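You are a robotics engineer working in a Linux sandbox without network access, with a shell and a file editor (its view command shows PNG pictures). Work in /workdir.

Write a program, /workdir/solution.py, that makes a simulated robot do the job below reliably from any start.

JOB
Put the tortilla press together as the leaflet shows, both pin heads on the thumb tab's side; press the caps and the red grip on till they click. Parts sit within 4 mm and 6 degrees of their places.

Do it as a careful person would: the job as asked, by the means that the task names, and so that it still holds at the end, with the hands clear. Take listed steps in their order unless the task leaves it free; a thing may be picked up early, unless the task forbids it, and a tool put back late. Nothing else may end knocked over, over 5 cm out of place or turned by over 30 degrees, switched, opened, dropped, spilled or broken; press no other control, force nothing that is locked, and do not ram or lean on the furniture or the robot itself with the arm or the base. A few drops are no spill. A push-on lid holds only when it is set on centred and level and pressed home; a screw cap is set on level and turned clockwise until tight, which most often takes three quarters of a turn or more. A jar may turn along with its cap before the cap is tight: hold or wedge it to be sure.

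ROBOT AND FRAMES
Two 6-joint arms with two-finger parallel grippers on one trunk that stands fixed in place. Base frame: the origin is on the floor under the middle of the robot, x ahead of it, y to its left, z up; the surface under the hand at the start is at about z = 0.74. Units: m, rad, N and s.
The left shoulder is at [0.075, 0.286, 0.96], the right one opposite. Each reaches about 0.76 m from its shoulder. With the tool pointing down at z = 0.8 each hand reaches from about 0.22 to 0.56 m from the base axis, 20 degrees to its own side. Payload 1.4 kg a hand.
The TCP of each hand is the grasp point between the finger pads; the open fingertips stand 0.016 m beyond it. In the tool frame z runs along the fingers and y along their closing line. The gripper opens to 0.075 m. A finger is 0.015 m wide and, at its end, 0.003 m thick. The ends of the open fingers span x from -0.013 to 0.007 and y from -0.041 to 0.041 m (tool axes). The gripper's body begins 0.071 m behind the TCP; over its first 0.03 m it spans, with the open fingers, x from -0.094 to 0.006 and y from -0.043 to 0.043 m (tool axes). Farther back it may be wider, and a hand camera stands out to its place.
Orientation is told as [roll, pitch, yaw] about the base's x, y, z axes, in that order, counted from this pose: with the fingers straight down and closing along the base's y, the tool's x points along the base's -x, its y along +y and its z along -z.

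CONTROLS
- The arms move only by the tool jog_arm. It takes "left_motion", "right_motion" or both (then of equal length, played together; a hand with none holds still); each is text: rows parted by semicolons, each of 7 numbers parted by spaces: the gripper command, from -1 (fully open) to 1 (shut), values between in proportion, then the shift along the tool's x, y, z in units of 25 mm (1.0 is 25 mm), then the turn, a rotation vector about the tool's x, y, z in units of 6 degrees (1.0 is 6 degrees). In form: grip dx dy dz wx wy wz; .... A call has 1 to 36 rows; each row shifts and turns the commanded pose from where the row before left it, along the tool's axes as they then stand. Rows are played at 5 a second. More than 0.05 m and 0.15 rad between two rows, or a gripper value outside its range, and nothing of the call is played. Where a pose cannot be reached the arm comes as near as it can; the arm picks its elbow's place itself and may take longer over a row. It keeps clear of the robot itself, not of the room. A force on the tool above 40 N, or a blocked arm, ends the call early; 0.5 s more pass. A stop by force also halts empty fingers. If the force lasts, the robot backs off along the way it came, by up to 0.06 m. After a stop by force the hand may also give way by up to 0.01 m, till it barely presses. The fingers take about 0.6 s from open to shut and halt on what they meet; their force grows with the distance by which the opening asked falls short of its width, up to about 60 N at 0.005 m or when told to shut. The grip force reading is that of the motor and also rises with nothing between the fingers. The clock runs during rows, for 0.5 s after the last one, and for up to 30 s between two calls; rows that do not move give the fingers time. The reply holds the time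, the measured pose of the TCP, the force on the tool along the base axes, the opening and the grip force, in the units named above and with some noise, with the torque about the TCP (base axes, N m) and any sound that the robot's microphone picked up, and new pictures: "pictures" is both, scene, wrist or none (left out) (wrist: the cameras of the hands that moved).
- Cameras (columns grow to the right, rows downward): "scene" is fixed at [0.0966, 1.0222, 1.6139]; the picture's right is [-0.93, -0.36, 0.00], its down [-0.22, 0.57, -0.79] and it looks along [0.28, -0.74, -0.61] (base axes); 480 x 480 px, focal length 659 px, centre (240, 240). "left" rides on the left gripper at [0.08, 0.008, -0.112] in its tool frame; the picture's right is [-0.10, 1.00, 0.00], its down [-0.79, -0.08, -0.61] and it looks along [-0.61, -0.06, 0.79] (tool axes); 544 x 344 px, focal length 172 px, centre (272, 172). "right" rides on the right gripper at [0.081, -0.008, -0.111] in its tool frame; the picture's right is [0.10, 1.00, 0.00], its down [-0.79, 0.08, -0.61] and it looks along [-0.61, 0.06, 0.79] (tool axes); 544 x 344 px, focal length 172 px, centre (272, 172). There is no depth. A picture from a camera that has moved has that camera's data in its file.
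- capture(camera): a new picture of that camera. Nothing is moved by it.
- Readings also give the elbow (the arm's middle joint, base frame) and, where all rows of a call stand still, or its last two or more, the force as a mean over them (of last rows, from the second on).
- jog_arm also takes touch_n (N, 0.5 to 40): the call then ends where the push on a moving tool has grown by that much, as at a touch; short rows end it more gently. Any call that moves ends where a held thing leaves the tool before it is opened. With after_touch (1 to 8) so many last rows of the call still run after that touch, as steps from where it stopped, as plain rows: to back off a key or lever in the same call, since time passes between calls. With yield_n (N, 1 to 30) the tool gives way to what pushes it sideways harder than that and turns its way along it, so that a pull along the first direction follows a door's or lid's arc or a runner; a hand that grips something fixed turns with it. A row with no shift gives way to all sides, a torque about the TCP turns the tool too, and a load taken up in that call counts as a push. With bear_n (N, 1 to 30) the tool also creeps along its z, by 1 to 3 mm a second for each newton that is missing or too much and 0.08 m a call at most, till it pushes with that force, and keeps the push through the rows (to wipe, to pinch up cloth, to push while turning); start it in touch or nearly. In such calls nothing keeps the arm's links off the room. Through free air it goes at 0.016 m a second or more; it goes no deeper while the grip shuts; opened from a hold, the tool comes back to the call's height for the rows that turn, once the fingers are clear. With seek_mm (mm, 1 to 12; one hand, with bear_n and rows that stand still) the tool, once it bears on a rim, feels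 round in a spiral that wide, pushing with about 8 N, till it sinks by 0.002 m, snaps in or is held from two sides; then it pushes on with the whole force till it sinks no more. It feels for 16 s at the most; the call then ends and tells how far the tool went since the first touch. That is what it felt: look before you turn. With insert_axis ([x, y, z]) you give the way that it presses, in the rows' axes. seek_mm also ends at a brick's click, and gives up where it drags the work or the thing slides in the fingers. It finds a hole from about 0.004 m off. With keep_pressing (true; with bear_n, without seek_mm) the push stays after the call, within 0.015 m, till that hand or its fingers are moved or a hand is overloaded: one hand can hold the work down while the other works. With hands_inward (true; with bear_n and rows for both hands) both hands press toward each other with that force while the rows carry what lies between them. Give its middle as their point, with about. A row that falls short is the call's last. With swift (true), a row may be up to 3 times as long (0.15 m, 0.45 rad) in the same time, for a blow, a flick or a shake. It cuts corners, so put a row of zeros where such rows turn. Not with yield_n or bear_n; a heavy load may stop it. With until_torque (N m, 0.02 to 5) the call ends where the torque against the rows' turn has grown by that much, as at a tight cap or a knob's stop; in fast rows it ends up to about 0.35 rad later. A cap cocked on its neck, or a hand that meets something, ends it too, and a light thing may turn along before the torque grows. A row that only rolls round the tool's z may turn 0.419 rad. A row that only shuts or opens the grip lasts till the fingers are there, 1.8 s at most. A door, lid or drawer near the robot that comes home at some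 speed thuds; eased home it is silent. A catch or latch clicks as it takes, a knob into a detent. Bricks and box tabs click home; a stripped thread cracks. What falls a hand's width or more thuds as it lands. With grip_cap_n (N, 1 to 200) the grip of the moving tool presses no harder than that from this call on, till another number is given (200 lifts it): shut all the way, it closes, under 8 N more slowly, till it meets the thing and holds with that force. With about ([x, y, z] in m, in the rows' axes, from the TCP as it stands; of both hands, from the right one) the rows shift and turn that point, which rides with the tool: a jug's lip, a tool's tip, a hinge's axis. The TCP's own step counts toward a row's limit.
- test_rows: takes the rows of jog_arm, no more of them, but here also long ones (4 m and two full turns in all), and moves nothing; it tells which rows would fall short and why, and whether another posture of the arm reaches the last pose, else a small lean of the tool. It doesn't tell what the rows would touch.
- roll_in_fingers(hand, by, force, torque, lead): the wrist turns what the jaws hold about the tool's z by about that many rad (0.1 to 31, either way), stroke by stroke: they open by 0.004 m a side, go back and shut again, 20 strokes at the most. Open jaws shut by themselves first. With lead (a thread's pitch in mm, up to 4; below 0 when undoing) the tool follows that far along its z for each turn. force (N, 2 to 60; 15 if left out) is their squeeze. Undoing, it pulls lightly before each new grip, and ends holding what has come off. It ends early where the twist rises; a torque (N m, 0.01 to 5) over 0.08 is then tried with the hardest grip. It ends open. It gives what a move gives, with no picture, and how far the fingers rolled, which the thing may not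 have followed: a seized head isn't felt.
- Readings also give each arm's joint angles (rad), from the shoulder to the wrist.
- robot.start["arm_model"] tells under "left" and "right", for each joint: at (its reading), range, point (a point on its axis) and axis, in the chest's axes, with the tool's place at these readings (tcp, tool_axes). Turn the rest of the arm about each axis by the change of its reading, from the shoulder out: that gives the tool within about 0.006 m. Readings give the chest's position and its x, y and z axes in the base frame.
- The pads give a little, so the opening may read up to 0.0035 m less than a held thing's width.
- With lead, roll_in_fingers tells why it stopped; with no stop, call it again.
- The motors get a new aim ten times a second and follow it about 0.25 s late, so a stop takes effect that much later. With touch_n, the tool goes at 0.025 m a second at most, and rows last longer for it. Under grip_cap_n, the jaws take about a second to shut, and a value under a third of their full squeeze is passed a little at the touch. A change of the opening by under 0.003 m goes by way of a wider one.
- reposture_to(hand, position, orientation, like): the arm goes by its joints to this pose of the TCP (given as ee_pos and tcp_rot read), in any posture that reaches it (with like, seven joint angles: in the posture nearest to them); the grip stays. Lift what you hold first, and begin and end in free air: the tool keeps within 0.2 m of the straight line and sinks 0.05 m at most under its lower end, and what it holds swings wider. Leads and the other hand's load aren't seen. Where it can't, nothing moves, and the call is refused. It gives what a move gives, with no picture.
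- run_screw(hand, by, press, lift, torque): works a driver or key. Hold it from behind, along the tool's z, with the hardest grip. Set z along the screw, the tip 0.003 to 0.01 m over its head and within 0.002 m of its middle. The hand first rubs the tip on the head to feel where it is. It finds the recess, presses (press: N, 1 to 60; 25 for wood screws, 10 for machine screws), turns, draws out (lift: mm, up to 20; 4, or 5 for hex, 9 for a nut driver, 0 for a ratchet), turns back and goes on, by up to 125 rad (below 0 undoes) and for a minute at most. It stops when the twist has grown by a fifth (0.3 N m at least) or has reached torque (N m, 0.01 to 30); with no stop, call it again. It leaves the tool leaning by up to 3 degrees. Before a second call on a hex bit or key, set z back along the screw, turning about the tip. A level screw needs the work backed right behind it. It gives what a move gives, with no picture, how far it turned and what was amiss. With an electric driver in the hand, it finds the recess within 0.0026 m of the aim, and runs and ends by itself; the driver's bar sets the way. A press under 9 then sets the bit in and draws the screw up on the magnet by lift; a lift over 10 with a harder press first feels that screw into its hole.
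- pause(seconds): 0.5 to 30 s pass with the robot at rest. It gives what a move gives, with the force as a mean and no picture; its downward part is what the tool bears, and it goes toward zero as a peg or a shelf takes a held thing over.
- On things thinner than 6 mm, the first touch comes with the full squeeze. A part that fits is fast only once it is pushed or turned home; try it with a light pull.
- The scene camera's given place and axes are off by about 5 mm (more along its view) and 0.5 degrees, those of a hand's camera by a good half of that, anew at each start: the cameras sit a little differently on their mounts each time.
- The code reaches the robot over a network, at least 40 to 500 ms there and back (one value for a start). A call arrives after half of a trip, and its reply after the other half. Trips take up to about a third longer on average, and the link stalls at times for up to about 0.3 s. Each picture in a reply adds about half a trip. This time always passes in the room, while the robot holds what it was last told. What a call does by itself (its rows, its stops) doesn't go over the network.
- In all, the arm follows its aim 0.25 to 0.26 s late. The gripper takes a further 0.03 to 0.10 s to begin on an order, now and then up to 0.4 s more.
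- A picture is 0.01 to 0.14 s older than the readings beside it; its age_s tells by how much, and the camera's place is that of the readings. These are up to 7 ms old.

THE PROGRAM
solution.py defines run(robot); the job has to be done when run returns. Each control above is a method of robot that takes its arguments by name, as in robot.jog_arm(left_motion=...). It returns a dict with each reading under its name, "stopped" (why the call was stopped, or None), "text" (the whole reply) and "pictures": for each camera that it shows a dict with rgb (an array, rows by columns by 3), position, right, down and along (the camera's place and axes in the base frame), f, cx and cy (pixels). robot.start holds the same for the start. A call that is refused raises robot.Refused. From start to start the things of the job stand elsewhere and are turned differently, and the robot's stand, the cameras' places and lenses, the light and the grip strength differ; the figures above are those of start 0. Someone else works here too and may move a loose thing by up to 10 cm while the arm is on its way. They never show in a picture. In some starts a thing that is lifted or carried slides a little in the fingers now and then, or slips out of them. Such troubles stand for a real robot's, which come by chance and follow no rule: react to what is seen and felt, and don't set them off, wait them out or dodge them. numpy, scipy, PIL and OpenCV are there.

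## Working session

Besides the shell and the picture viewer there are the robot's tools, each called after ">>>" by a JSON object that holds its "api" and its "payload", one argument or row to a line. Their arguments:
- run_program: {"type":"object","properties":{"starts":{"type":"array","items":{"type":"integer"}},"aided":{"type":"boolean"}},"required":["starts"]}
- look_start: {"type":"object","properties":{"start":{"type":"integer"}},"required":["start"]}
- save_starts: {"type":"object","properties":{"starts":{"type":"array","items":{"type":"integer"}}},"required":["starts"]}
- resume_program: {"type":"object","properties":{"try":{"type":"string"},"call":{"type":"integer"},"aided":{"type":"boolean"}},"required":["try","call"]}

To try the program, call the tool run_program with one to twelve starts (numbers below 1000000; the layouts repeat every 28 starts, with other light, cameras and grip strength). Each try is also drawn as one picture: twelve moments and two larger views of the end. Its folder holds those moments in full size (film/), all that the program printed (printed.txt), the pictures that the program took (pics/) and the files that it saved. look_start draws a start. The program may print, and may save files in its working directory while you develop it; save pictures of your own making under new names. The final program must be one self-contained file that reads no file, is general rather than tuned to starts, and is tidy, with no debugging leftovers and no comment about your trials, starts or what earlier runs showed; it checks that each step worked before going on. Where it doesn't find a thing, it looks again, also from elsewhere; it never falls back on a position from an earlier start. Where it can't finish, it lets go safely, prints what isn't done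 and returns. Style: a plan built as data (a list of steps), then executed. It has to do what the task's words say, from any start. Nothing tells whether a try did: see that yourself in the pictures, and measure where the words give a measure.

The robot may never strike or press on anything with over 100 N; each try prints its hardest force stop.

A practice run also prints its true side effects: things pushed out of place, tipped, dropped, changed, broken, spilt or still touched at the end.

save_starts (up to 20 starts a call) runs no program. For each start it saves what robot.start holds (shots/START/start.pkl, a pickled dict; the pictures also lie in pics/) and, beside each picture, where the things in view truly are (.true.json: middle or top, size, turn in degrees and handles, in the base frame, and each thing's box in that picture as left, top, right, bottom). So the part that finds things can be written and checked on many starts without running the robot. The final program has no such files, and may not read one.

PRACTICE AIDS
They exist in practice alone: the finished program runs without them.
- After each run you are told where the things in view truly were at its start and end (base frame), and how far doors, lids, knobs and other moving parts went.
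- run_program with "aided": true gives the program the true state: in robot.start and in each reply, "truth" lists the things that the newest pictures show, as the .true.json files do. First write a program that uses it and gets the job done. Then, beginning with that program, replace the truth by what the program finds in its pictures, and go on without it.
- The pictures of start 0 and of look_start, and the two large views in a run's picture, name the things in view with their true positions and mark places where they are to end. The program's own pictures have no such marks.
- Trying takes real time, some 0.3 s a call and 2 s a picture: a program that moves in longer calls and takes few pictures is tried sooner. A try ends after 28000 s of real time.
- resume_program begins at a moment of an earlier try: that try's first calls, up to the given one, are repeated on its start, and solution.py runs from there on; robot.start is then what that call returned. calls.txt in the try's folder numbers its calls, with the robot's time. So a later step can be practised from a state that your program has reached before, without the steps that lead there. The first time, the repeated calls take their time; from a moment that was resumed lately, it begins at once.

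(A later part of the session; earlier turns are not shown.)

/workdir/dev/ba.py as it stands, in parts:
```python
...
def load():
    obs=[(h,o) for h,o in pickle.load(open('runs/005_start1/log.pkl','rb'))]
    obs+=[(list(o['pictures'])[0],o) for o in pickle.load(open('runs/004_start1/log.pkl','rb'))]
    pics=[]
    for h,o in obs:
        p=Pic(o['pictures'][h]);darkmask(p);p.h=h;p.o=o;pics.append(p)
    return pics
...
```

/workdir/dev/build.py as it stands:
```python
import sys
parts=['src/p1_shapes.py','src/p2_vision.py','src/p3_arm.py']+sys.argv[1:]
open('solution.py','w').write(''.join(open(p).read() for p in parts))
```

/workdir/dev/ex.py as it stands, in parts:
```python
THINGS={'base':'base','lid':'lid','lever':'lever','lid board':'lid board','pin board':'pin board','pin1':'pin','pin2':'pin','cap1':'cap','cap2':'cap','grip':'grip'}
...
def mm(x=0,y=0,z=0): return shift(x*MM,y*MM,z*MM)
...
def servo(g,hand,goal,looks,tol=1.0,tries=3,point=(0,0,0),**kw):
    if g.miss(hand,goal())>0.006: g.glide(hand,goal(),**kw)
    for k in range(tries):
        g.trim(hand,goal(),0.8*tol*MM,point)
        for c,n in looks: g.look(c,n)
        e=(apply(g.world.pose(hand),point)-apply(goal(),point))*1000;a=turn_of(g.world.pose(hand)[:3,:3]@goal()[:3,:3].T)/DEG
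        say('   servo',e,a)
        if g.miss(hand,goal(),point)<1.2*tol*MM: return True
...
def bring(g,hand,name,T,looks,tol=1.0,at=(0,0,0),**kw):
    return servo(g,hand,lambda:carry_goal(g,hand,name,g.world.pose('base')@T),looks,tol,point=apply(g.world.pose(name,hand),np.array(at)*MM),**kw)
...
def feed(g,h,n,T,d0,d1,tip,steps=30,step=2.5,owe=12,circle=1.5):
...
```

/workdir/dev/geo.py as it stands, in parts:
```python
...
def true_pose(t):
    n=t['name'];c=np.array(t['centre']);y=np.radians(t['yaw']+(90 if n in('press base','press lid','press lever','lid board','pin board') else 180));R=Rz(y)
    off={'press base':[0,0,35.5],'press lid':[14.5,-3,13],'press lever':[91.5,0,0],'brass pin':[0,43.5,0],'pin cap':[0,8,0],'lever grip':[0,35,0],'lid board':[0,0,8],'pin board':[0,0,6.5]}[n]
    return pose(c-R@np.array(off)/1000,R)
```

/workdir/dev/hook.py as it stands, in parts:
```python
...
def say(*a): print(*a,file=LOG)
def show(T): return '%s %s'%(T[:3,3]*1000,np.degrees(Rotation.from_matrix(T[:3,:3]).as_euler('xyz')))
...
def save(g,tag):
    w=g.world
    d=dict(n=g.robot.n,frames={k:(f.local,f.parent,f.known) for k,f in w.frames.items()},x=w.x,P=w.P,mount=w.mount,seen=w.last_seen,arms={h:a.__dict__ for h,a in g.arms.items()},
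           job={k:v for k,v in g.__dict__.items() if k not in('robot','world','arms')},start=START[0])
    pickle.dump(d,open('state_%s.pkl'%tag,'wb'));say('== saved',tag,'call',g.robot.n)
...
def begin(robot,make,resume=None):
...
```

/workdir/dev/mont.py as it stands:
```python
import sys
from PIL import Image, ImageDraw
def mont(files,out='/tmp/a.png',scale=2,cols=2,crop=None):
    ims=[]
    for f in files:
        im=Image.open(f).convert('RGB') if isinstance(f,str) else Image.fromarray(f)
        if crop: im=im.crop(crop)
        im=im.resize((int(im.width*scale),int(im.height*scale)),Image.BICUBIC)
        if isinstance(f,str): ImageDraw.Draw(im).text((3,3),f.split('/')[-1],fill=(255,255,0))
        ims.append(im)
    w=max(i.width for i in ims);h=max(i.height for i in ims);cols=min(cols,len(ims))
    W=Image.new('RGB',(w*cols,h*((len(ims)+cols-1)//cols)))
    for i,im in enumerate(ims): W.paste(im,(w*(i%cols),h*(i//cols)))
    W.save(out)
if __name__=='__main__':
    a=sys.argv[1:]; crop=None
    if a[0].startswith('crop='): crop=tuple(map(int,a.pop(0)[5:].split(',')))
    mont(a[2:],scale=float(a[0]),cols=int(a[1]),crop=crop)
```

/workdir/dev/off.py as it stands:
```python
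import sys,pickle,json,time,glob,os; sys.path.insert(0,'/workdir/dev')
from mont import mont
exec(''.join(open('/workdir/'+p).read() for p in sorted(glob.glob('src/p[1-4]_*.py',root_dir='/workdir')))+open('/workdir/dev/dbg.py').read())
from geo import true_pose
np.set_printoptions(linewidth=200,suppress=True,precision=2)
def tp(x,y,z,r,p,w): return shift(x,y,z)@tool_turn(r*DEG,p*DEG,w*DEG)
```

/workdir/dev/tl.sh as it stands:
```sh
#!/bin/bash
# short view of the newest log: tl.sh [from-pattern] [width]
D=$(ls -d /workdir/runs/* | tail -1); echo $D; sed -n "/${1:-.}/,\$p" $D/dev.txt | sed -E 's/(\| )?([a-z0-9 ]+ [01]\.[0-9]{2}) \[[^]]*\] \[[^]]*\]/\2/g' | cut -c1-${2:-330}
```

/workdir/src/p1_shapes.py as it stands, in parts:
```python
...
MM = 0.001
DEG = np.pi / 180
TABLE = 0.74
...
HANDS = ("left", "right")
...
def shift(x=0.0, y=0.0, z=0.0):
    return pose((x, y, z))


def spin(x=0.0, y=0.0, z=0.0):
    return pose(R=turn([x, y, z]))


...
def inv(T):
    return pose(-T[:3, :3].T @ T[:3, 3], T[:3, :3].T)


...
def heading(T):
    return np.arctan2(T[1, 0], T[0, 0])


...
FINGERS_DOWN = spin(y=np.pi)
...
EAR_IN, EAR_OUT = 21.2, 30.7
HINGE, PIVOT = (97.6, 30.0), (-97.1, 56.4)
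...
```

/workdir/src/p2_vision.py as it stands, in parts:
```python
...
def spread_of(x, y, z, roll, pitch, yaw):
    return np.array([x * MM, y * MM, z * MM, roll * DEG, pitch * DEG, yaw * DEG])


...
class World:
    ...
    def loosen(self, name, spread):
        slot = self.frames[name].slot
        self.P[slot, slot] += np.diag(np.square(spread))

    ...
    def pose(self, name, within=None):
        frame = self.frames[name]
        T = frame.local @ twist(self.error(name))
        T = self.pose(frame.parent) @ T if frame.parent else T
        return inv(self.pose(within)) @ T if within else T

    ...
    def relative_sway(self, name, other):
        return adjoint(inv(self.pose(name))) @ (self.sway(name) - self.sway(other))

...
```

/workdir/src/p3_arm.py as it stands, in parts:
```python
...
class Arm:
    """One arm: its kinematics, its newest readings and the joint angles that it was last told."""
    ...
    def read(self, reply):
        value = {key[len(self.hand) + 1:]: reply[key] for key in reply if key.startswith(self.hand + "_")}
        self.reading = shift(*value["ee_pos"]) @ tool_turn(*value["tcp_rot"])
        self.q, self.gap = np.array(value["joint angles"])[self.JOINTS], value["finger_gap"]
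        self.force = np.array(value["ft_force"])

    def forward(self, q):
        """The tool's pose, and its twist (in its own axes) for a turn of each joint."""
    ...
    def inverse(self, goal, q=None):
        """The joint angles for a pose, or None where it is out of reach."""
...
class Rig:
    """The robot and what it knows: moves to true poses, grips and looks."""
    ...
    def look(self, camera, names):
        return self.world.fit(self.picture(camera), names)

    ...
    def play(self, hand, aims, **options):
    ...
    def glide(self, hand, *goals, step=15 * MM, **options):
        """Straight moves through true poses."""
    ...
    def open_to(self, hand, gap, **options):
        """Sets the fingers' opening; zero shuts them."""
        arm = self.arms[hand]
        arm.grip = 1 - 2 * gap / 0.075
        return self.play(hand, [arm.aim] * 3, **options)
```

View /workdir/start0/pics/000_scene.png

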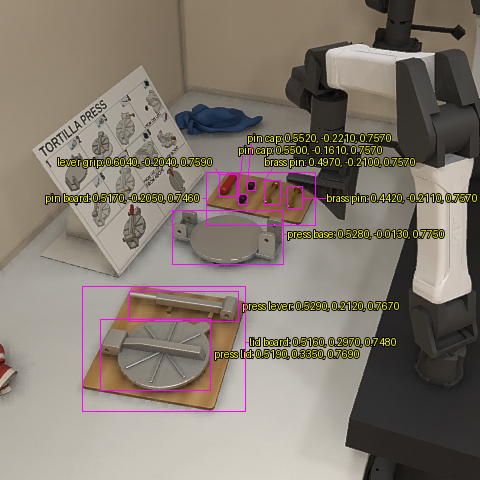

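```bash
cd /workdir; cat runs/019_start0/dev.txt | cut -c1-260; ls runs/019_start0 runs/019_start0/ov runs/019_start0/pics | head -80; cat dev/dbg.py; cat dev/geo.py
```

```text
227 jog_ l p[514.3  57.9 821.4] gap 36.1 F[-7.1, 4.2, -1.0] 
   228 look left d1.2/0.2 pin1 0.89 [21.1 -0.  -0.1] [152.5   0.1 -89.1] | base 0.77 [339.4   1.7 739.9] [ 0.   0.  -0.1] | lid 0.86 [-1.3 -2.3 20.4] [-0.3  0.1  1. ]
   REL pin1 [ 97.2 -33.5  29.5] [-0.5  0.2  0.1]
   229 look right d0.6/0.0 pin1 0.81 [21.  -0.   0.1] [152.5   0.1 -89.2] | base 0.80 [339.4   1.7 739.9] [ 0.   0.  -0.1] | lid 0.81 [-1.3 -2.3 20.4] [-0.3  0.1  1. ]
   REL pin1 [ 97.2 -32.7  30.2] [-0.5  0.1  0.1]
   REL lid [95.9 -0.5 30.2] [-0.3  0.1  1. ]
    feed 230 [ 0.2 -0.7 -0.2] [-0.4 -0.2  0.2] owed 1.1 [0. 0.] [ 1.8 -0.1  1.5]
    feed 231 [-0.5  0.8 -0.3] [-0.1  0.3 -0.1] owed 2.2 [0. 0.] [-4.  -2.5  1.2]
    feed 232 [-1.1  1.3 -1. ] [-0.1  0.3 -0.1] owed 4.2 [0. 0.] [-4.9 -1.4  1.1]
    feed 233 [-1.1  1.7 -1.5] [-0.1  0.4  0. ] owed 6.3 [0. 0.] [-5.2 -3.   0.7]
    feed 234 [-0.3  2.2 -1. ] [-0.2  0.4 -0.4] owed 8.3 [0. 0.] [-1.9 -2.8 -0.8]
    feed 235 [-0.5  2.9 -1.1] [-0.5  0.1 -0.2] owed 10.0 [0. 0.] [-1.5 -1.6 -2. ]
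    feed 236 [-0.4  3.  -1.2] [-0.5  0.  -0.2] owed 11.9 [0. 0.] [-3.4 -3.9 -1.6]
    feed 237 [-0.2  2.8 -1.1] [-0.5 -0.   0. ] owed 12.2 [0. 0.] [-0.2 -1.5 -2.1]
    feed 238 [ 0.   2.3 -1.1] [-0.5 -0.  -0.1] owed 12.5 [0. 0.] [ 2.2 -0.4 -3.2]
    feed 239 [ 0.3  2.4 -1.2] [-0.1 -0.3  0.1] owed 11.9 [-0.6  0.5] [ 3.6  0.5 -3.1]
    feed 240 [ 0.7  1.7 -1.5] [-0.1 -0.2 -0.1] owed 12.7 [ 0.1 -1.1] [-2.  -1.5 -1.2]
    feed 241 [ 1.4  1.  -0.2] [ 0.3 -0.  -0.2] owed 12.7 [0.8 1. ] [-0.8 -0.8 -4.5]
    feed 242 [-0.2  2.1  1.4] [ 0.3 -0.2  0.2] owed 10.9 [-1.5 -0.3] [ 2.9 -0.4 -3.9]
    feed 243 [-0.   2.2  0.9] [ 0.4 -0.1 -0. ] owed 11.9 [ 1.4 -0.9] [-3.5 -3.3 -1.1]
    feed 244 [0.3 2.4 3. ] [ 0.2  0.3 -0.2] owed 11.8 [-0.5  1.8] [-3.3 -3.2 -1.9]
    feed 245 [-0.3  2.4  2.4] [ 0.2  0.3 -0.1] owed 12.0 [-0.9 -1.8] [-0.3 -2.9  1.8]
   246 look right d1.2/0.2 pin1 0.82 [20.9 -0.1  0.3] [152.7   0.1 -89.2] | base 0.80 [339.2   2.  739.9] [0.  0.  0.1] | lid 0.81 [-1.2 -1.3 20.3] [-0.3  0.   1.1]
   247 look left d0.4/0.3 pin1 0.89 [20.8 -0.1  0.3] [152.6   0.2 -89.1] | base 0.77 [339.3   2.  739.9] [0. 0. 0.] | lid 0.88 [-1.1 -1.5 20.4] [-0.3  0.   0.9]
   REL pin1 [ 98.6 -29.3  32.7] [ 0.1  0.3 -0.3]
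   REL lid [96.1  0.1 30.2] [-0.3  0.   0.9]
== saved fed call 247
runs/019_start0:
calls.txt
dev.txt
film
film.png
ov
pics
printed.txt
solution.py
state_fed.pkl

runs/019_start0/ov:
228_left.jpg
229_right.jpg
246_right.jpg
247_left.jpg

runs/019_start0/pics:
263_left.json
263_left.png
265_left.json
265_left.png
266_right.json
266_right.png
284_right.json
284_right.png
286_left.json
286_left.png
def overlay(world,picture,scale=2):
    im=cv2.resize(picture.rgb,None,fx=scale,fy=scale,interpolation=cv2.INTER_CUBIC);C=inv(world.camera(picture.camera))
    for k,n in enumerate(world.things):
        if not world.frames[n].known: continue
        for u in picture.project(apply(C@world.pose(n),world.in_view(picture,n)[0])):
            x,y=((u+.5)*scale-.5).round().astype(int);im[y:y+1+scale//3,x:x+1+scale//3]=[(0,255,0),(0,0,255),(255,0,255),(0,255,255)][k%4]
    return im
from vis import *
G0=dict(R=80,dz0=5,dz1=16,yi=21.5,yo=31.5,nx0=-114,nx1=-80,ntop=71,nr=7,ez0=5,nhx=-97,nhz=56,hr=5,fx0=84,fx1=114,ftop=44,fr=7,fhx=99,fhz=29,bx0=110,btop=28,pz=11,
 lR=80,lt=9,lw=8,lx0=-71,lx0t=-62,lh=26,lxb=45,lh2=20,kx0=81,kx1=109,kz0=0,kz1=25,kw=20.5,kr=4,khx=97,khz=12,
 vx0=-12,vx1=12,vw=20.5,vz=11,vr=4,bw=7,bz0=-7,bz1=9,bx1=145,tr=6,tz=1,tx1=195,
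 sr=4,hl=12,tabA=-125,tabW=11,tabR=100,lx1=85,rw=1.3,rh=1.5,rl=71,bt=6,lby=130,lbx=115,hr2=4.5,hr3=4.5,tabz=2,pl=87,cl=15,gl=67,cr=9,gr=11,br=1.5,lbt=6)
def base(g):
    p=[prism('z',circle(g['R'],96),g['dz0'],g['dz1'])]
    for s in (-1,1):
        lo,hi=sorted([s*g['yi'],s*g['yo']])
        p+=[prism('y',rrect(g['nx0'],g['nx1'],g['pz'],g['ntop'],[g['nr']]*2+[0,0]),lo,hi),prism('y',rrect(g['fx0'],g['fx1'],g['pz'],g['ftop'],[g['fr']]*2+[0,0]),lo,hi)]
        for c in ((g['nhx'],g['nhz']),(g['fhx'],g['fhz'])): p+=[ring('y',g['hr'],c,lo,-1),ring('y',g['hr'],c,hi,1)]
    p+=[prism('z',rrect(g['nx0'],g['fx1'],-g['yo']+.01,g['yo']-.01),g['ez0'],g['pz']),prism('z',rrect(g['bx0'],g['fx1'],-g['yi'],g['yi']),g['pz'],g['btop'])]
    return p
def lid(g):
    p=[prism('z',circle(g['lR'],96),0,g['lt']),
       prism('y',[(g['lx1'],g['lt']),(g['lx1'],g['lh2']),(g['lxb'],g['lh']),(g['lx0t'],g['lh']),(g['lx0'],g['lt'])],-g['lw'],g['lw']),
       prism('y',rrect(g['kx0'],g['kx1'],g['kz0'],g['kz1'],g['kr']),-g['kw'],g['kw']),
       prism('z',rrect(79,g['tabR'],-g['tabW'],g['tabW'],[6,0,0,6]),g['tabz'],g['lt'],turn=g['tabA'])]
    p+=[prism('z',rrect(12,g['rl'],-g['rw'],g['rw']),g['lt'],g['lt']+g['rh'],turn=a,sides=False) for a in (45,90,135,-45,-90,-135)]
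    return p+[ring('y',g['hr2'],(g['khx'],g['khz']),s*g['kw'],s) for s in (-1,1)]
def lever(g):
    p=[prism('y',rrect(g['vx0'],g['vx1'],-g['vz'],g['vz'],g['vr']),-g['vw'],g['vw']),
       prism('x',rrect(-g['bw'],g['bw'],g['bz0'],g['bz1']),g['vx1'],g['bx1']),
       prism('x',circle(g['tr'],24,(0,g['tz'])),g['bx1'],g['tx1'])]
    return p+[ring('y',g['hr3'],(0,0),s*g['vw'],s) for s in (-1,1)]
def pin(g): return [prism('y',circle(9,24),0,g['hl']),prism('y',circle(g['sr'],16),g['hl'],g['pl'])]
def cap(g): return [prism('y',circle(g['cr'],24),0,g['cl'])]
def grip(g): return [prism('y',circle(g['gr'],24),0,g['gl'])]
def lboard(g): return [prism('z',rrect(-115,115,-130,130,8),0,g['lbt'])]
def pboard(g): return [prism('z',rrect(-115,115,-75,75,8),0,g['bt'])]
B={'press base':base,'press lid':lid,'press lever':lever,'brass pin':pin,'pin cap':cap,'lever grip':grip,'lid board':lboard,'pin board':pboard}
def true_pose(t):
    n=t['name'];c=np.array(t['centre']);y=np.radians(t['yaw']+(90 if n in('press base','press lid','press lever','lid board','pin board') else 180));R=Rz(y)
    off={'press base':[0,0,35.5],'press lid':[14.5,-3,13],'press lever':[91.5,0,0],'brass pin':[0,43.5,0],'pin cap':[0,8,0],'lever grip':[0,35,0],'lid board':[0,0,8],'pin board':[0,0,6.5]}[n]
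    return pose(c-R@np.array(off)/1000,R)
```

```bash
cd /workdir; cat shots/0/pics/000_scene.true.json | head -120; cat runs/019_start0/printed.txt | tail -30
```

```text
{"time_s": 0.0, "things": [{"name": "press base", "centre": [0.528, -0.013, 0.775], "size": [0.16, 0.228, 0.071], "yaw": -88.0, "tilt": 0, "foot_top_z": [0.74, 0.811], "box": [172, 210, 283, 264]}, {"name": "press lid", "centre": [0.519, 0.335, 0.769], "size": [0.166, 0.189, 0.026], "yaw": -81.0, "tilt": 0, "foot_top_z": [0.756, 0.782], "box": [100, 319, 210, 390]}, {"name": "press lever", "centre": [0.529, 0.212, 0.767], "size": [0.041, 0.022, 0.207], "yaw": -81.0, "tilt": 90, "foot_top_z": [0.756, 0.778], "box": [129, 291, 238, 321]}, {"name": "brass pin", "centre": [0.442, -0.211, 0.757], "size": [0.018, 0.018, 0.087], "yaw": -179.0, "tilt": 90, "foot_top_z": [0.748, 0.766], "box": [287, 186, 302, 208]}, {"name": "brass pin", "centre": [0.497, -0.21, 0.757], "size": [0.018, 0.018, 0.087], "yaw": -179.0, "tilt": 90, "foot_top_z": [0.748, 0.766], "box": [264, 180, 280, 204]}, {"name": "lever grip", "centre": [0.604, -0.204, 0.759], "size": [0.022, 0.022, 0.07], "yaw": -179.0, "tilt": 90, "foot_top_z": [0.747, 0.771], "box": [219, 174, 237, 196]}, {"name": "pin cap", "centre": [0.55, -0.161, 0.757], "size": [0.018, 0.018, 0.016], "yaw": -179.0, "tilt": 90, "foot_top_z": [0.747, 0.767], "box": [238, 194, 247, 204]}, {"name": "pin cap", "centre": [0.552, -0.221, 0.757], "size": [0.018, 0.018, 0.016], "yaw": -179.0, "tilt": 90, "foot_top_z": [0.747, 0.767], "box": [247, 181, 255, 190]}, {"name": "lid board", "centre": [0.516, 0.297, 0.748], "size": [0.26, 0.23, 0.016], "yaw": -81.0, "tilt": 0, "foot_top_z": [0.74, 0.756], "box": [82, 286, 245, 411]}, {"name": "pin board", "centre": [0.517, -0.205, 0.746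], "size": [0.15, 0.23, 0.013], "yaw": -89.0, "tilt": 0, "foot_top_z": [0.74, 0.753], "box": [206, 172, 315, 225]}]}
```

```bash
cd /workdir; cat > dev/r2.py <<'EOF'
exec(open('/workdir/dev/off.py').read())
st=pickle.load(open('shots/0/start.pkl','rb'))
A={h:Arm(st,h) for h in HANDS}
for h in HANDS: print(h,A[h].low,A[h].high)
def T(x,y,z,r=0,p=0,w=0): return tp(x*MM,y*MM,z*MM,r,p,w)
def truth(s):
    tr=json.load(open(f'/workdir/shots/{s}/pics/000_scene.true.json'))['things'];return lambda n:[true_pose(t) for t in tr if t['name']==n]
def marg(a,G):
    q=a.inverse(G)
    if q is None:
        for _ in range(4):
            q=a.inverse(G,np.random.uniform(a.low,a.high)*0.5+0.5*a.zero)
            if q is not None: break
    return None if q is None else q
if __name__=='__main__':
  for th in (0,15,25,35):
    for lean in (0,10):
        bad=0;qs=[]
        for s in range(28):
            for P in truth(s)('brass pin'):
                q=marg(A['right'],shift(*P[:3,3])@spin(z=heading(P))@spin(y=-lean*DEG)@T(0,6,0,0,th,-90))
                if q is None: bad+=1
                else: qs.append(q)
        print(th,lean,bad,np.min(qs,0) if qs else '',np.max(qs,0) if qs else '')
        for x,z in (HINGE,PIVOT):
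            for y in (-120,-37): print('    ',x,y,marg(A['right'],shift(0.34,0,TABLE)@T(x,y,z,0,0,0)@FINGERS_DOWN@spin(y=-lean*DEG)@T(0,0,0,0,th,-90)))
EOF
OMP_NUM_THREADS=1 python3 dev/r2.py; python3 -c "
import pickle;s=pickle.load(open('/workdir/shots/0/start.pkl','rb'));print(s['arm_model']['right'])"
```

```text
left [-2.48 -1.44  0.38 -1.48  0.13 -2.  ] [2.96 2.   2.99 1.48 3.05 2.  ]
right [-2.48 -1.44  0.38 -1.48  0.13 -2.  ] [2.96 2.   2.99 1.48 3.05 2.  ]
0 0 0 [-0.23  0.7   1.34  0.62  1.57  1.34] [0.27 0.95 1.81 0.85 1.57 1.84]
     97.6 -120 [0.35 0.73 1.7  0.71 1.57 1.92]
     97.6 -37 None
     -97.1 -120 None
     -97.1 -37 None
0 10 0 [-0.25  0.6   1.61  0.34  1.53  1.33] [0.29 0.82 2.03 0.54 1.62 1.86]
     97.6 -120 [0.37 0.62 1.92 0.44 1.63 1.94]
     97.6 -37 None
     -97.1 -120 None
     -97.1 -37 None
15 0 0 [-0.33  0.74  1.26  0.55  1.31  1.23] [0.17 1.03 1.83 0.93 1.32 1.75]
     97.6 -120 [0.25 0.72 1.81 0.55 1.32 1.82]
     97.6 -37 None
     -97.1 -120 None
     -97.1 -37 None
15 10 0 [-0.35  0.65  1.52  0.27  1.27  1.21] [0.18 0.9  2.03 0.63 1.35 1.76]
     97.6 -120 [0.26 0.63 2.   0.27 1.36 1.83]
     97.6 -37 None
     -97.1 -120 None
     -97.1 -37 None
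25 0 0 [-0.38  0.8   1.15  0.49  1.13  1.15] [0.11 1.12 1.82 1.02 1.17 1.69]
     97.6 -120 [0.18 0.75 1.85 0.46 1.14 1.77]
     97.6 -37 [0.38 0.79 1.76 0.42 1.17 1.99]
     -97.1 -120 [0.36 0.15 2.72 0.11 1.16 1.97]
     -97.1 -37 None
25 10 0 [-0.4   0.71  1.41  0.21  1.1   1.12] [0.12 1.   2.   0.73 1.16 1.7 ]
     97.6 -120 [0.19 0.67 2.03 0.19 1.18 1.78]
     97.6 -37 [0.41 0.72 1.93 0.15 1.24 2.  ]
     -97.1 -120 None
     -97.1 -37 None
35 0 0 [-0.43  0.86  1.01  0.44  0.96  1.06] [0.06 1.24 1.79 1.15 1.02 1.64]
     97.6 -120 [0.13 0.79 1.87 0.39 0.97 1.73]
     97.6 -37 [0.34 0.82 1.82 0.27 1.   1.97]
     -97.1 -120 [ 0.26  0.25  2.76 -0.05  0.98  1.88]
     -97.1 -37 None
35 10 0 [-0.45  0.8   1.26  0.16  0.94  1.02] [0.06 1.12 1.96 0.87 0.97 1.64]
     97.6 -120 [0.13 0.73 2.03 0.11 0.99 1.73]
     97.6 -37 [0.35 0.77 1.98 0.01 1.06 1.97]
     -97.1 -120 [ 0.29  0.21  2.89 -0.32  1.04  1.9 ]
     -97.1 -37 None
{'at': [-0.65345, 0.10105, 0.0, 1.77692, 1.27549, 1.57464, -0.6449], 'range': [[-2.58309, 3.01942], [-1.53589, 2.05949], [0.0, 0.0], [0.03491, 3.05433], [-1.53589, 1.53589], [0.03491, 3.10669], [-2.05949, 2.05949]], 'point': [[0.06, -0.3, -0.0409], [0.0759, -0.3121, 0.0], [0.0759, -0.3121, 0.0], [0.0971, -0.3283, 0.2627], [0.2969, -0.4814, 0.2458], [0.3275, -0.5048, 0.1713], [0.2957, -0.4807, 0.1365]], 'axis': [[0.0, 0.0, 1.0], [0.608, 0.794, 0.0], [0.0, 0.0, 0.0], [0.608, 0.794, 0.0], [0.608, 0.794, 0.0], [-0.7939, 0.6079, 0.0119], [-0.0118, 0.0041, -0.9999]], 'slides': [False, False, False, False, False, False, False], 'tcp': [0.2502, -0.4798, 0.006], 'tool_axes': [[-0.9999, 0.0086, 0.0119], [0.0086, 1.0, 0.004], [-0.0118, 0.0041, -0.9999]]}
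```

```bash
cd /workdir; ls runs/018_start0/pics runs/018_start0/ov runs/005_start1/pics | grep -v json | tr '\n' ' '; cat dev/viewlist.py | cut -c1-1500
```

```text
runs/005_start1/pics: 000_left.png 000_right.png 000_scene.png 001_right.png 003_right.png 005_right.png 007_right.png 009_right.png 011_right.png 013_right.png 014_right.png 016_right.png 018_right.png 020_right.png 022_right.png 024_right.png 028_left.png 030_left.png 032_left.png 034_left.png 036_left.png 039_left.png 040_left.png 042_left.png 043_left.png 045_left.png 046_left.png 048_left.png 049_left.png  runs/018_start0/ov: 173_right.jpg 176_right.jpg 182_right.jpg 184_right.jpg 186_right.jpg 188_right.jpg 189_left.jpg 199_right.jpg 200_left.jpg 213_right.jpg 214_left.jpg 225_right.jpg 226_left.jpg 228_right.jpg 229_left.jpg  runs/018_start0/pics: 196_right.png 204_right.png 207_right.png 213_right.png 216_right.png 218_right.png 220_right.png 221_left.png 232_right.png 233_left.png 247_right.png 248_left.png 260_right.png 261_left.png 264_right.png 265_left.png VIEWS=[('right', [0.332, 0.018, 0.83], [36.0, -49.0, 92.0]), ('right', [0.449, -0.052, 0.85], [-15.0, -54.0, -1.0]), ('right', [0.328, 0.015, 0.79], [12.0, 10.0, 145.0]), ('right', [0.649, -0.003, 0.856], [-38.0, -56.0, 82.0]), ('right', [0.662, 0.03, 0.839], [59.0, -7.0, -30.0]), ('right', [0.532, -0.08, 0.845], [-28.0, -68.0, 97.0]), ('right', [0.538, -0.154, 0.802], [6.0, -54.0, 91.0]), ('right', [0.689, -0.196, 0.804], [-17.0, -54.0, 59.0]), ('right', [0.615, -0.229, 0.821], [-37.0, -41.0, 8.0]), ('right', [0.534, -0.259, 0.83], [35.0, 9.0, -77.0]), ('right', [0.512, -0.239, 0.818], [-43.0, -64.0, 14.0]), ('right', [0.632, -0.161, 0.824], [42.0, -36.0, -71.0]), ('right', [0.701, -0.201, 0.796], [37.0, -42.0, -66.0]), ('left', [0.327, 0.009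, 0.784], [6.0, -28.0, -130.0]), ('left', [0.632, 0.014, 0.866], [53.0, -43.0, -103.0]), ('left', [0.671, 0.06, 0.828], [-49.0, 7.0, 72.0]), ('left', [0.503, 0.243, 0.821], [25.0, -63.0, 6.0]), ('left', [0.497, 0.251, 0.829], [-56.0, -53.0, 108.0]), ('left', [0.358, 0.173, 0.799], [-23.0, 7.0, -125.0]), ('left', [0.675, 0.153, 0.825], [51.0, -10.0, -64.0]), ('left', [0.599, 0.206, 0.848], [-42.0, -48.0, 102.0]), ('left', [0.668, 0.303, 0.842], [59.0, -51.0, -109.0]), ('left', [0.604, 0.321, 0.841], [46.0, -57.0, -95.0]), ('left', [0.554, 0.415, 0.842], [-36.0, 10.0, 122.0]), ('left', [0.681, 0.288, 0.843], [51.0, -4.0, -65.0]), ('left', [0.526, 0.261, 0.829], [-51.0, -53.0, 25.0])]
```

```bash
cd /workdir; python3 dev/mont.py crop=140,40,420,260 2.6 2 runs/005_start1/pics/013_right.png runs/005_start1/pics/018_right.png runs/005_start1/pics/020_right.png runs/018_start0/pics/204_right.png
```

```text
(no output)
```

View /tmp/a.png

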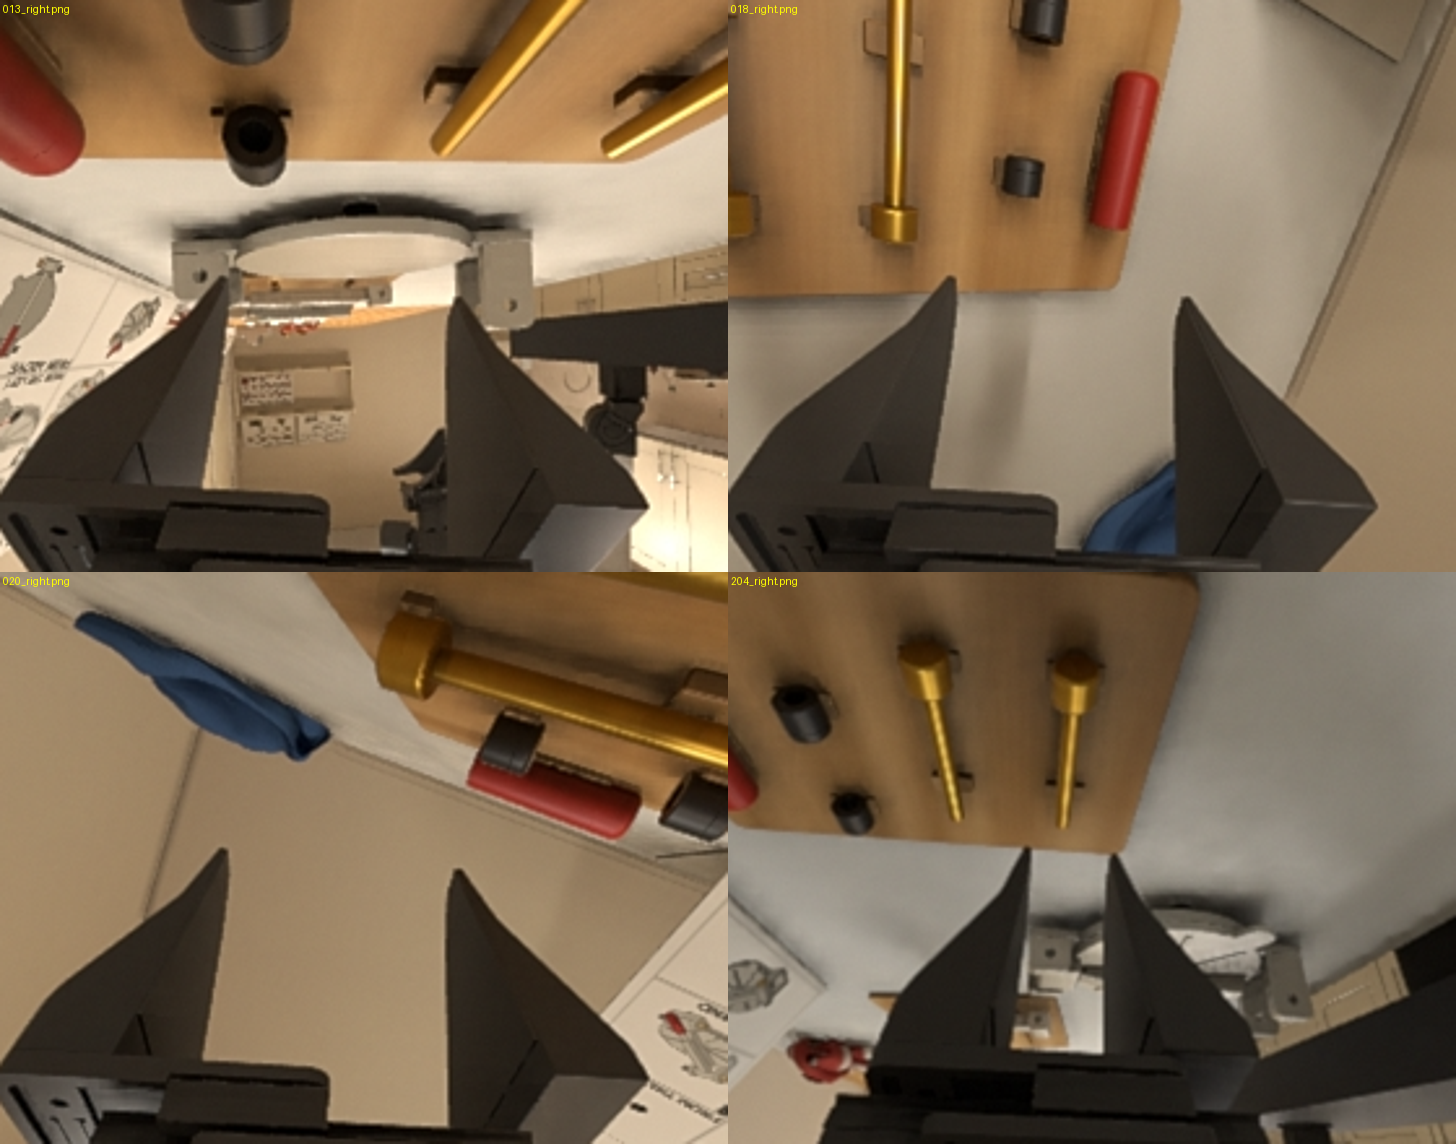

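```bash
cd /workdir; cat >> dev/ex.py <<'EOF'
STIFF=np.array([80,80,80,16,11,10.])
def lean(g,h,F,point=(0,0,0.016),rows=6):
    """change the aim so that the hand's push grows by F (room axes)"""
    a=g.arms[h];T,J=a.forward(a.q);f=g.world.pose(h)[:3,:3].T@np.array(F,float)
    aim=a.aim+J.T@np.r_[f,np.cross(point,f)]/STIFF
    return g.play(h,[a.aim+(aim-a.aim)*t for t in np.linspace(0,1,rows+1)[1:]]+[aim])
def sig(g,n,at):
    w=g.world;J=w.relative_sway(n,'base');R=w.pose(n,'base')[:3,:3];at=np.array(at)*MM
    J=R@(J[:3]+np.cross(J[3:].T,at).T);return np.sqrt(np.diag(J@w.P@J.T))*1000
def rel(g,n,at=(0,0,0)): A=g.world.pose(n,'base');say('   REL',n,show(A@mm(*at)),'sig',np.round(sig(g,n,at),2).tolist())
EOF
cat > dev/e9.py <<'EOF'

def run(robot):
    g=begin(robot,lambda r:Rig(r,THINGS),'/workdir/runs/018_start0/state_pinat.pkl');w=g.world;P=w.pose;h='right';n='pin1'
    T=lambda d:mm(HINGE[0],-EAR_OUT-87+d,HINGE[1]);L=[(h,[n,'base','lid']),('left',[n,'base','lid'])];tip=np.array([0,87*MM,0])
    g.open_to('left',0)
    G=lambda z:P('base')@tp(97,27,44.7+z,25,-35,0)@mm(z=-16)
    g.glide('left',G(25))
    for c in L[::-1]: g.look(*c);rel(g,n,(0,87,0))
    servo(g,'left',lambda:G(5),L[1:],1.0,point=(0,0,0.016))
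    g.glide('left',G(-3),step=0.003)
    lean(g,'left',(0,0,-12));g.look(*L[1]);say(show(P('left','base')@mm(z=16)))
    lean(g,'left',(0,0,-10));g.look(*L[1]);say(show(P('left','base')@mm(z=16)))
    for c in L: g.look(*c);rel(g,n,(0,87,0))
    save(g,'held')
EOF
python3 dev/build.py dev/hook.py dev/ex.py dev/e9.py
```

```text
(no output)
```

>>> {"api": "resume_program", "payload": {
  "try": "018_start0",
  "call": 226
}}

```text
start 0: the program crashed; ended at 294 s after 13 calls; force stops 0; side effects: press pin0 is still touched; picture: runs/020_start0/film.png
truly, at the start (base frame, m): press base middle [0.528, -0.013, 0.775], turned -88.0 degrees; press lid middle [0.519, 0.335, 0.769], turned -81.0 degrees; press lever middle [0.529, 0.212, 0.767], turned -81.0 degrees; brass pin middle [0.442, -0.211, 0.757], turned -179.0 degrees; brass pin middle [0.497, -0.21, 0.757], turned -179.0 degrees; lever grip middle [0.604, -0.204, 0.759], turned -179.0 degrees; pin cap middle [0.55, -0.161, 0.757], turned -179.0 degrees; pin cap middle [0.552, -0.221, 0.757], turned -179.0 degrees; lid board middle [0.516, 0.297, 0.748], turned -81.0 degrees; pin board middle [0.517, -0.205, 0.746], turned -89.0 degrees
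truly, at the end (base frame, m): press base middle [0.342, 0.002, 0.775], turned -90.0 degrees; press lid middle [0.355, -0.002, 0.773], turned -90.0 degrees; press lever middle [0.529, 0.213, 0.767], turned -81.0 degrees; brass pin middle [0.438, -0.075, 0.772], turned -18.0 degrees; brass pin middle [0.497, -0.21, 0.757], turned 4.0 degrees; lever grip middle [0.603, -0.204, 0.759], turned -179.0 degrees; pin cap middle [0.55, -0.161, 0.757], turned -179.0 degrees; pin cap middle [0.551, -0.221, 0.757], turned -179.0 degrees; pin board middle [0.517, -0.205, 0.746], turned -89.0 degrees; lid board middle [0.516, 0.297, 0.748], turned -81.0 degrees; tortilla press leaflet middle [0.782, -0.041, 0.873], turned -91.0 degrees
Traceback (most recent call last):
  File "solution.py", line 859, in run
    servo(g,'left',lambda:G(5),L[1:],1.0,point=(0,0,0.016))
    ~~~~~^^^^^^^^^^^^^^^^^^^^^^^^^^^^^^^^^^^^^^^^^^^^^^^^^^
  File "solution.py", line 818, in servo
    g.trim(hand,goal(),0.8*tol*MM,point)
    ~~~~~~^^^^^^^^^^^^^^^^^^^^^^^^^^^^^^
  File "solution.py", line 789, in trim
    QUIET[0]=1;n=CUR[0].n;m=self.miss(hand,goal,point);r=_trim(self,hand,goal,tolerance,point,tries);QUIET[0]=0;say('   trim %d calls %.1f -> %.1f'%(CUR[0].n-n,m*1000,self.miss(hand,goal,point)*1000));return r
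                                                         ~~~~~^^^^^^^^^^^^^^^^^^^^^^^^^^^^^^^^^^^^^^
  File "solution.py", line 749, in trim
    self.play(hand, [arm.aim + (aim - arm.aim) * t for t in (0.5, 0.85, 1, 1)])
    ~~~~~~~~~^^^^^^^^^^^^^^^^^^^^^^^^^^^^^^^^^^^^^^^^^^^^^^^^^^^^^^^^^^^^^^^^^^
  File "solution.py", line 714, in play
    reply = self.take(self.robot.jog_arm(**{hand + "_motion": arm.rows(aims[k:k + 36])}, pictures="none", **options))
                      ~~~~~~~~~~~~~~~~~~^^^^^^^^^^^^^^^^^^^^^^^^^^^^^^^^^^^^^^^^^^^^^^^^^^^^^^^^^^^^^^^^^^^^^^^^^^^^
  File "solution.py", line 770, in f
    s.n+=1;o=getattr(s.r,k)(**kw);s.last=o
             ~~~~~~~~~~~~~~^^^^^^
Refused: row 1 steps farther than a row can; nothing moved
```

```bash
cd /workdir; dev/tl.sh
```

```text
/workdir/runs/020_start0
227 jog_ l p[483.  148.4 836.5] gap 0.2 F[1.1, 0.3, 1.0] 
228 jog_ l p[440.3  39.1 829.1] gap 0.2 F[-3.9, 5.2, -0.3]  left hand out of reach, approached as far as the arm can: row 8 (row 8: the arm would meet the other arm; short by 0.004 m and 0.017 rad)
   229 look left d0.5/0.5 pin1 0.78 base 0.78 lid 0.70
   REL pin1 [ 97.9 -34.1  32.1] [ 0.3  0.  -0.2] sig [0.58, 0.69, 0.57]
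   230 look right d0.6/0.1 pin1 0.80 base 0.78 lid 0.81
   REL pin1 [ 97.8 -33.8  32.2] [ 0.5  0.1 -0.1] sig [0.44, 0.68, 0.61]
231 jog_ l p[439.5  42.1 830.4] gap 0.2 F[-3.9, 5.4, 1.3]  left hand out of reach, approached as far as the arm can: row 1 (row 1: the arm would meet the other arm; short by 0.013 m and 0.052 rad)
232 jog_ l p[439.6  42.  830.4] gap 0.2 F[-5.1, 5.5, 0.1]  left hand out of reach, approached as far as the arm can: row 1 (row 1: the arm would meet the other arm; short by 0.018 m and 0.052 rad)
233 jog_ l p[439.6  42.  830.4] gap 0.2 F[-4.8, 6.1, 0.2]  left hand out of reach, approached as far as the arm can: row 1 (row 1: the arm would meet the other arm; short by 0.018 m and 0.07 rad)
234 jog_ l p[439.6  41.9 830.4] gap 0.2 F[-4.3, 5.3, 0.5]  left hand out of reach, approached as far as the arm can: row 1 (row 1: the arm would meet the other arm; short by 0.018 m and 0.07 rad)
235 jog_ l p[439.7  41.8 830.4] gap 0.2 F[-3.4, 5.3, -0.2]  left hand out of reach, approached as far as the arm can: row 1 (row 1: the arm would meet the other arm; short by 0.018 m and 0.07 rad)
```

```bash
cd /workdir
python3 dev/mont.py 1 1 runs/020_start0/ov/229_left.jpg; ls runs/020_start0 runs/020_start0/film
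```

```text
runs/020_start0:
calls.txt
dev.txt
film
film.png
ov
pics
printed.txt
solution.py

runs/020_start0/film:
00_281s.png
01_281s.png
02_281s.png
03_281s.png
04_281s.png
05_281s.png
06_294s.png
07_294s.png
08_294s.png
09_294s.png
10_294s.png
11_294s.png
```

View /tmp/a.png

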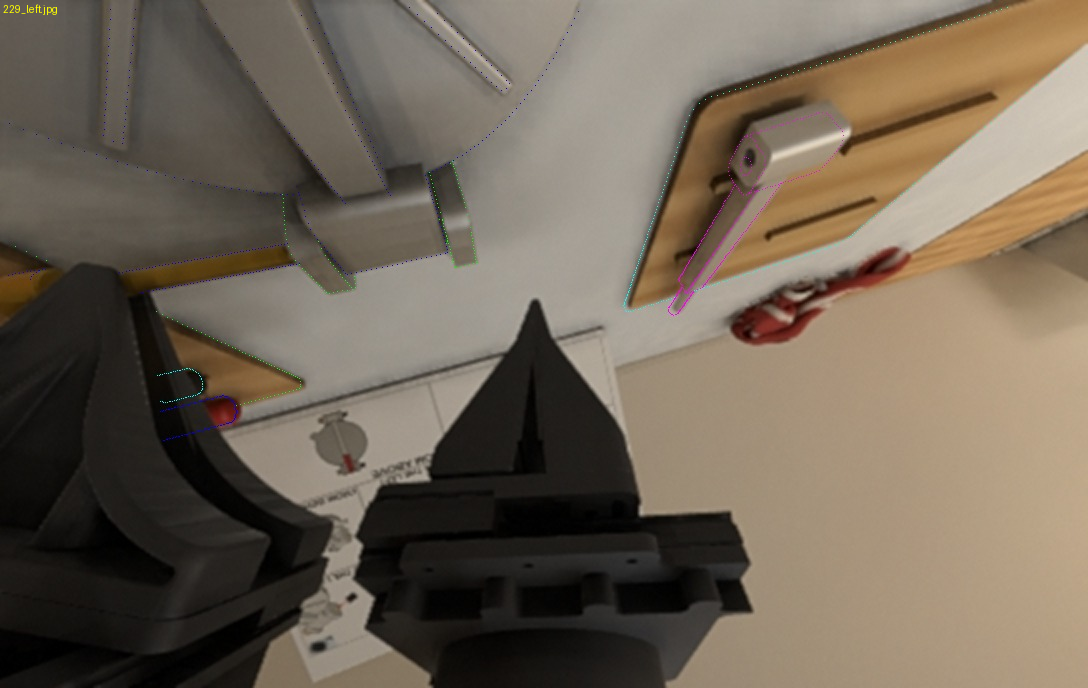

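View /workdir/runs/020_start0/film.png

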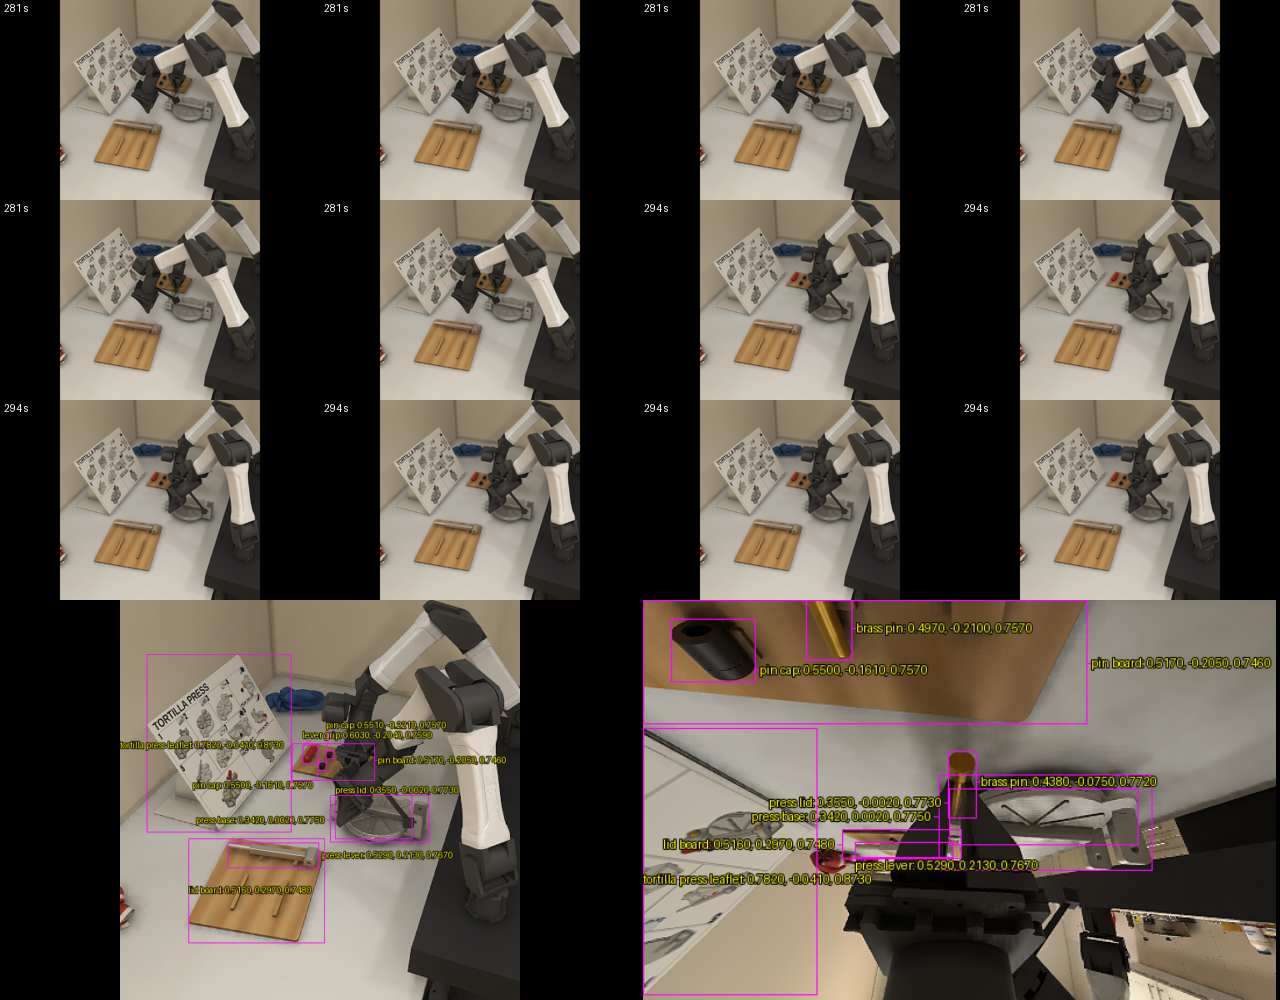

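```bash
cd /workdir; cat > dev/e9.py <<'EOF'

def run(robot):
    g=begin(robot,lambda r:Rig(r,THINGS),'/workdir/runs/018_start0/state_pinat.pkl');w=g.world;P=w.pose;h='right';n='pin1'
    T=lambda d:mm(HINGE[0],-EAR_OUT-87+d,HINGE[1]);L=[('left',[n,'base','lid']),(h,[n,'base','lid'])];tip=np.array([0,87*MM,0])
    g.open_to('left',0.075)
    g.glide('left',P('base')@tp(75,75,85,10,-50,10))
    for c in L: g.look(*c);rel(g,n,(0,87,0))
    rel(g,'lid',(97.2,-20,9.9))
    bring(g,h,n,T(-3),L,0.5,at=(0,87,0),step=0.006,tries=5);rel(g,n,(0,87,0))
    save(g,'aligned')
    for k in range(10):
        d=(inv(T(0))@P(n,'base'))[1,3]*1000
        feed(g,h,n,T,d,d+6,tip,steps=2,circle=0,owe=99)
        w.loosen(n,spread_of(.1,.3,.1,.4,0,.2));w.loosen('base',spread_of(.3,.3,0,0,0,.2));w.loosen('lid',spread_of(.3,.3,.1,.05,.05,.2))
        for c in L: g.look(*c)
        rel(g,n,(0,87,0));rel(g,'lid',(97.2,-20,9.9));say('   base',show(P('base')))
    save(g,'fed')
EOF
python3 dev/build.py dev/hook.py dev/ex.py dev/e9.py
```

```text
(no output)
```

>>> {"api": "resume_program", "payload": {
  "try": "018_start0",
  "call": 226
}}

```text
start 0: the program ran to its end; ended at 399 s after 108 calls; force stops 0; side effects: press pin0 is still touched; picture: runs/021_start0/film.png
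truly, at the start (base frame, m): press base middle [0.528, -0.013, 0.775], turned -88.0 degrees; press lid middle [0.519, 0.335, 0.769], turned -81.0 degrees; press lever middle [0.529, 0.212, 0.767], turned -81.0 degrees; brass pin middle [0.442, -0.211, 0.757], turned -179.0 degrees; brass pin middle [0.497, -0.21, 0.757], turned -179.0 degrees; lever grip middle [0.604, -0.204, 0.759], turned -179.0 degrees; pin cap middle [0.55, -0.161, 0.757], turned -179.0 degrees; pin cap middle [0.552, -0.221, 0.757], turned -179.0 degrees; lid board middle [0.516, 0.297, 0.748], turned -81.0 degrees; pin board middle [0.517, -0.205, 0.746], turned -89.0 degrees
truly, at the end (base frame, m): press base middle [0.342, 0.002, 0.775], turned -90.0 degrees; press lid middle [0.355, -0.002, 0.773], turned -89.0 degrees; press lever middle [0.529, 0.213, 0.767], turned -81.0 degrees; brass pin middle [0.438, -0.035, 0.77], turned -1.0 degrees; lever grip middle [0.603, -0.204, 0.759], turned -179.0 degrees; pin cap middle [0.55, -0.161, 0.757], turned -179.0 degrees; pin cap middle [0.551, -0.221, 0.757], turned -179.0 degrees; pin board middle [0.517, -0.205, 0.746], turned -89.0 degrees; lid board middle [0.516, 0.297, 0.748], turned -81.0 degrees; tortilla press leaflet middle [0.782, -0.041, 0.873], turned -91.0 degrees
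```

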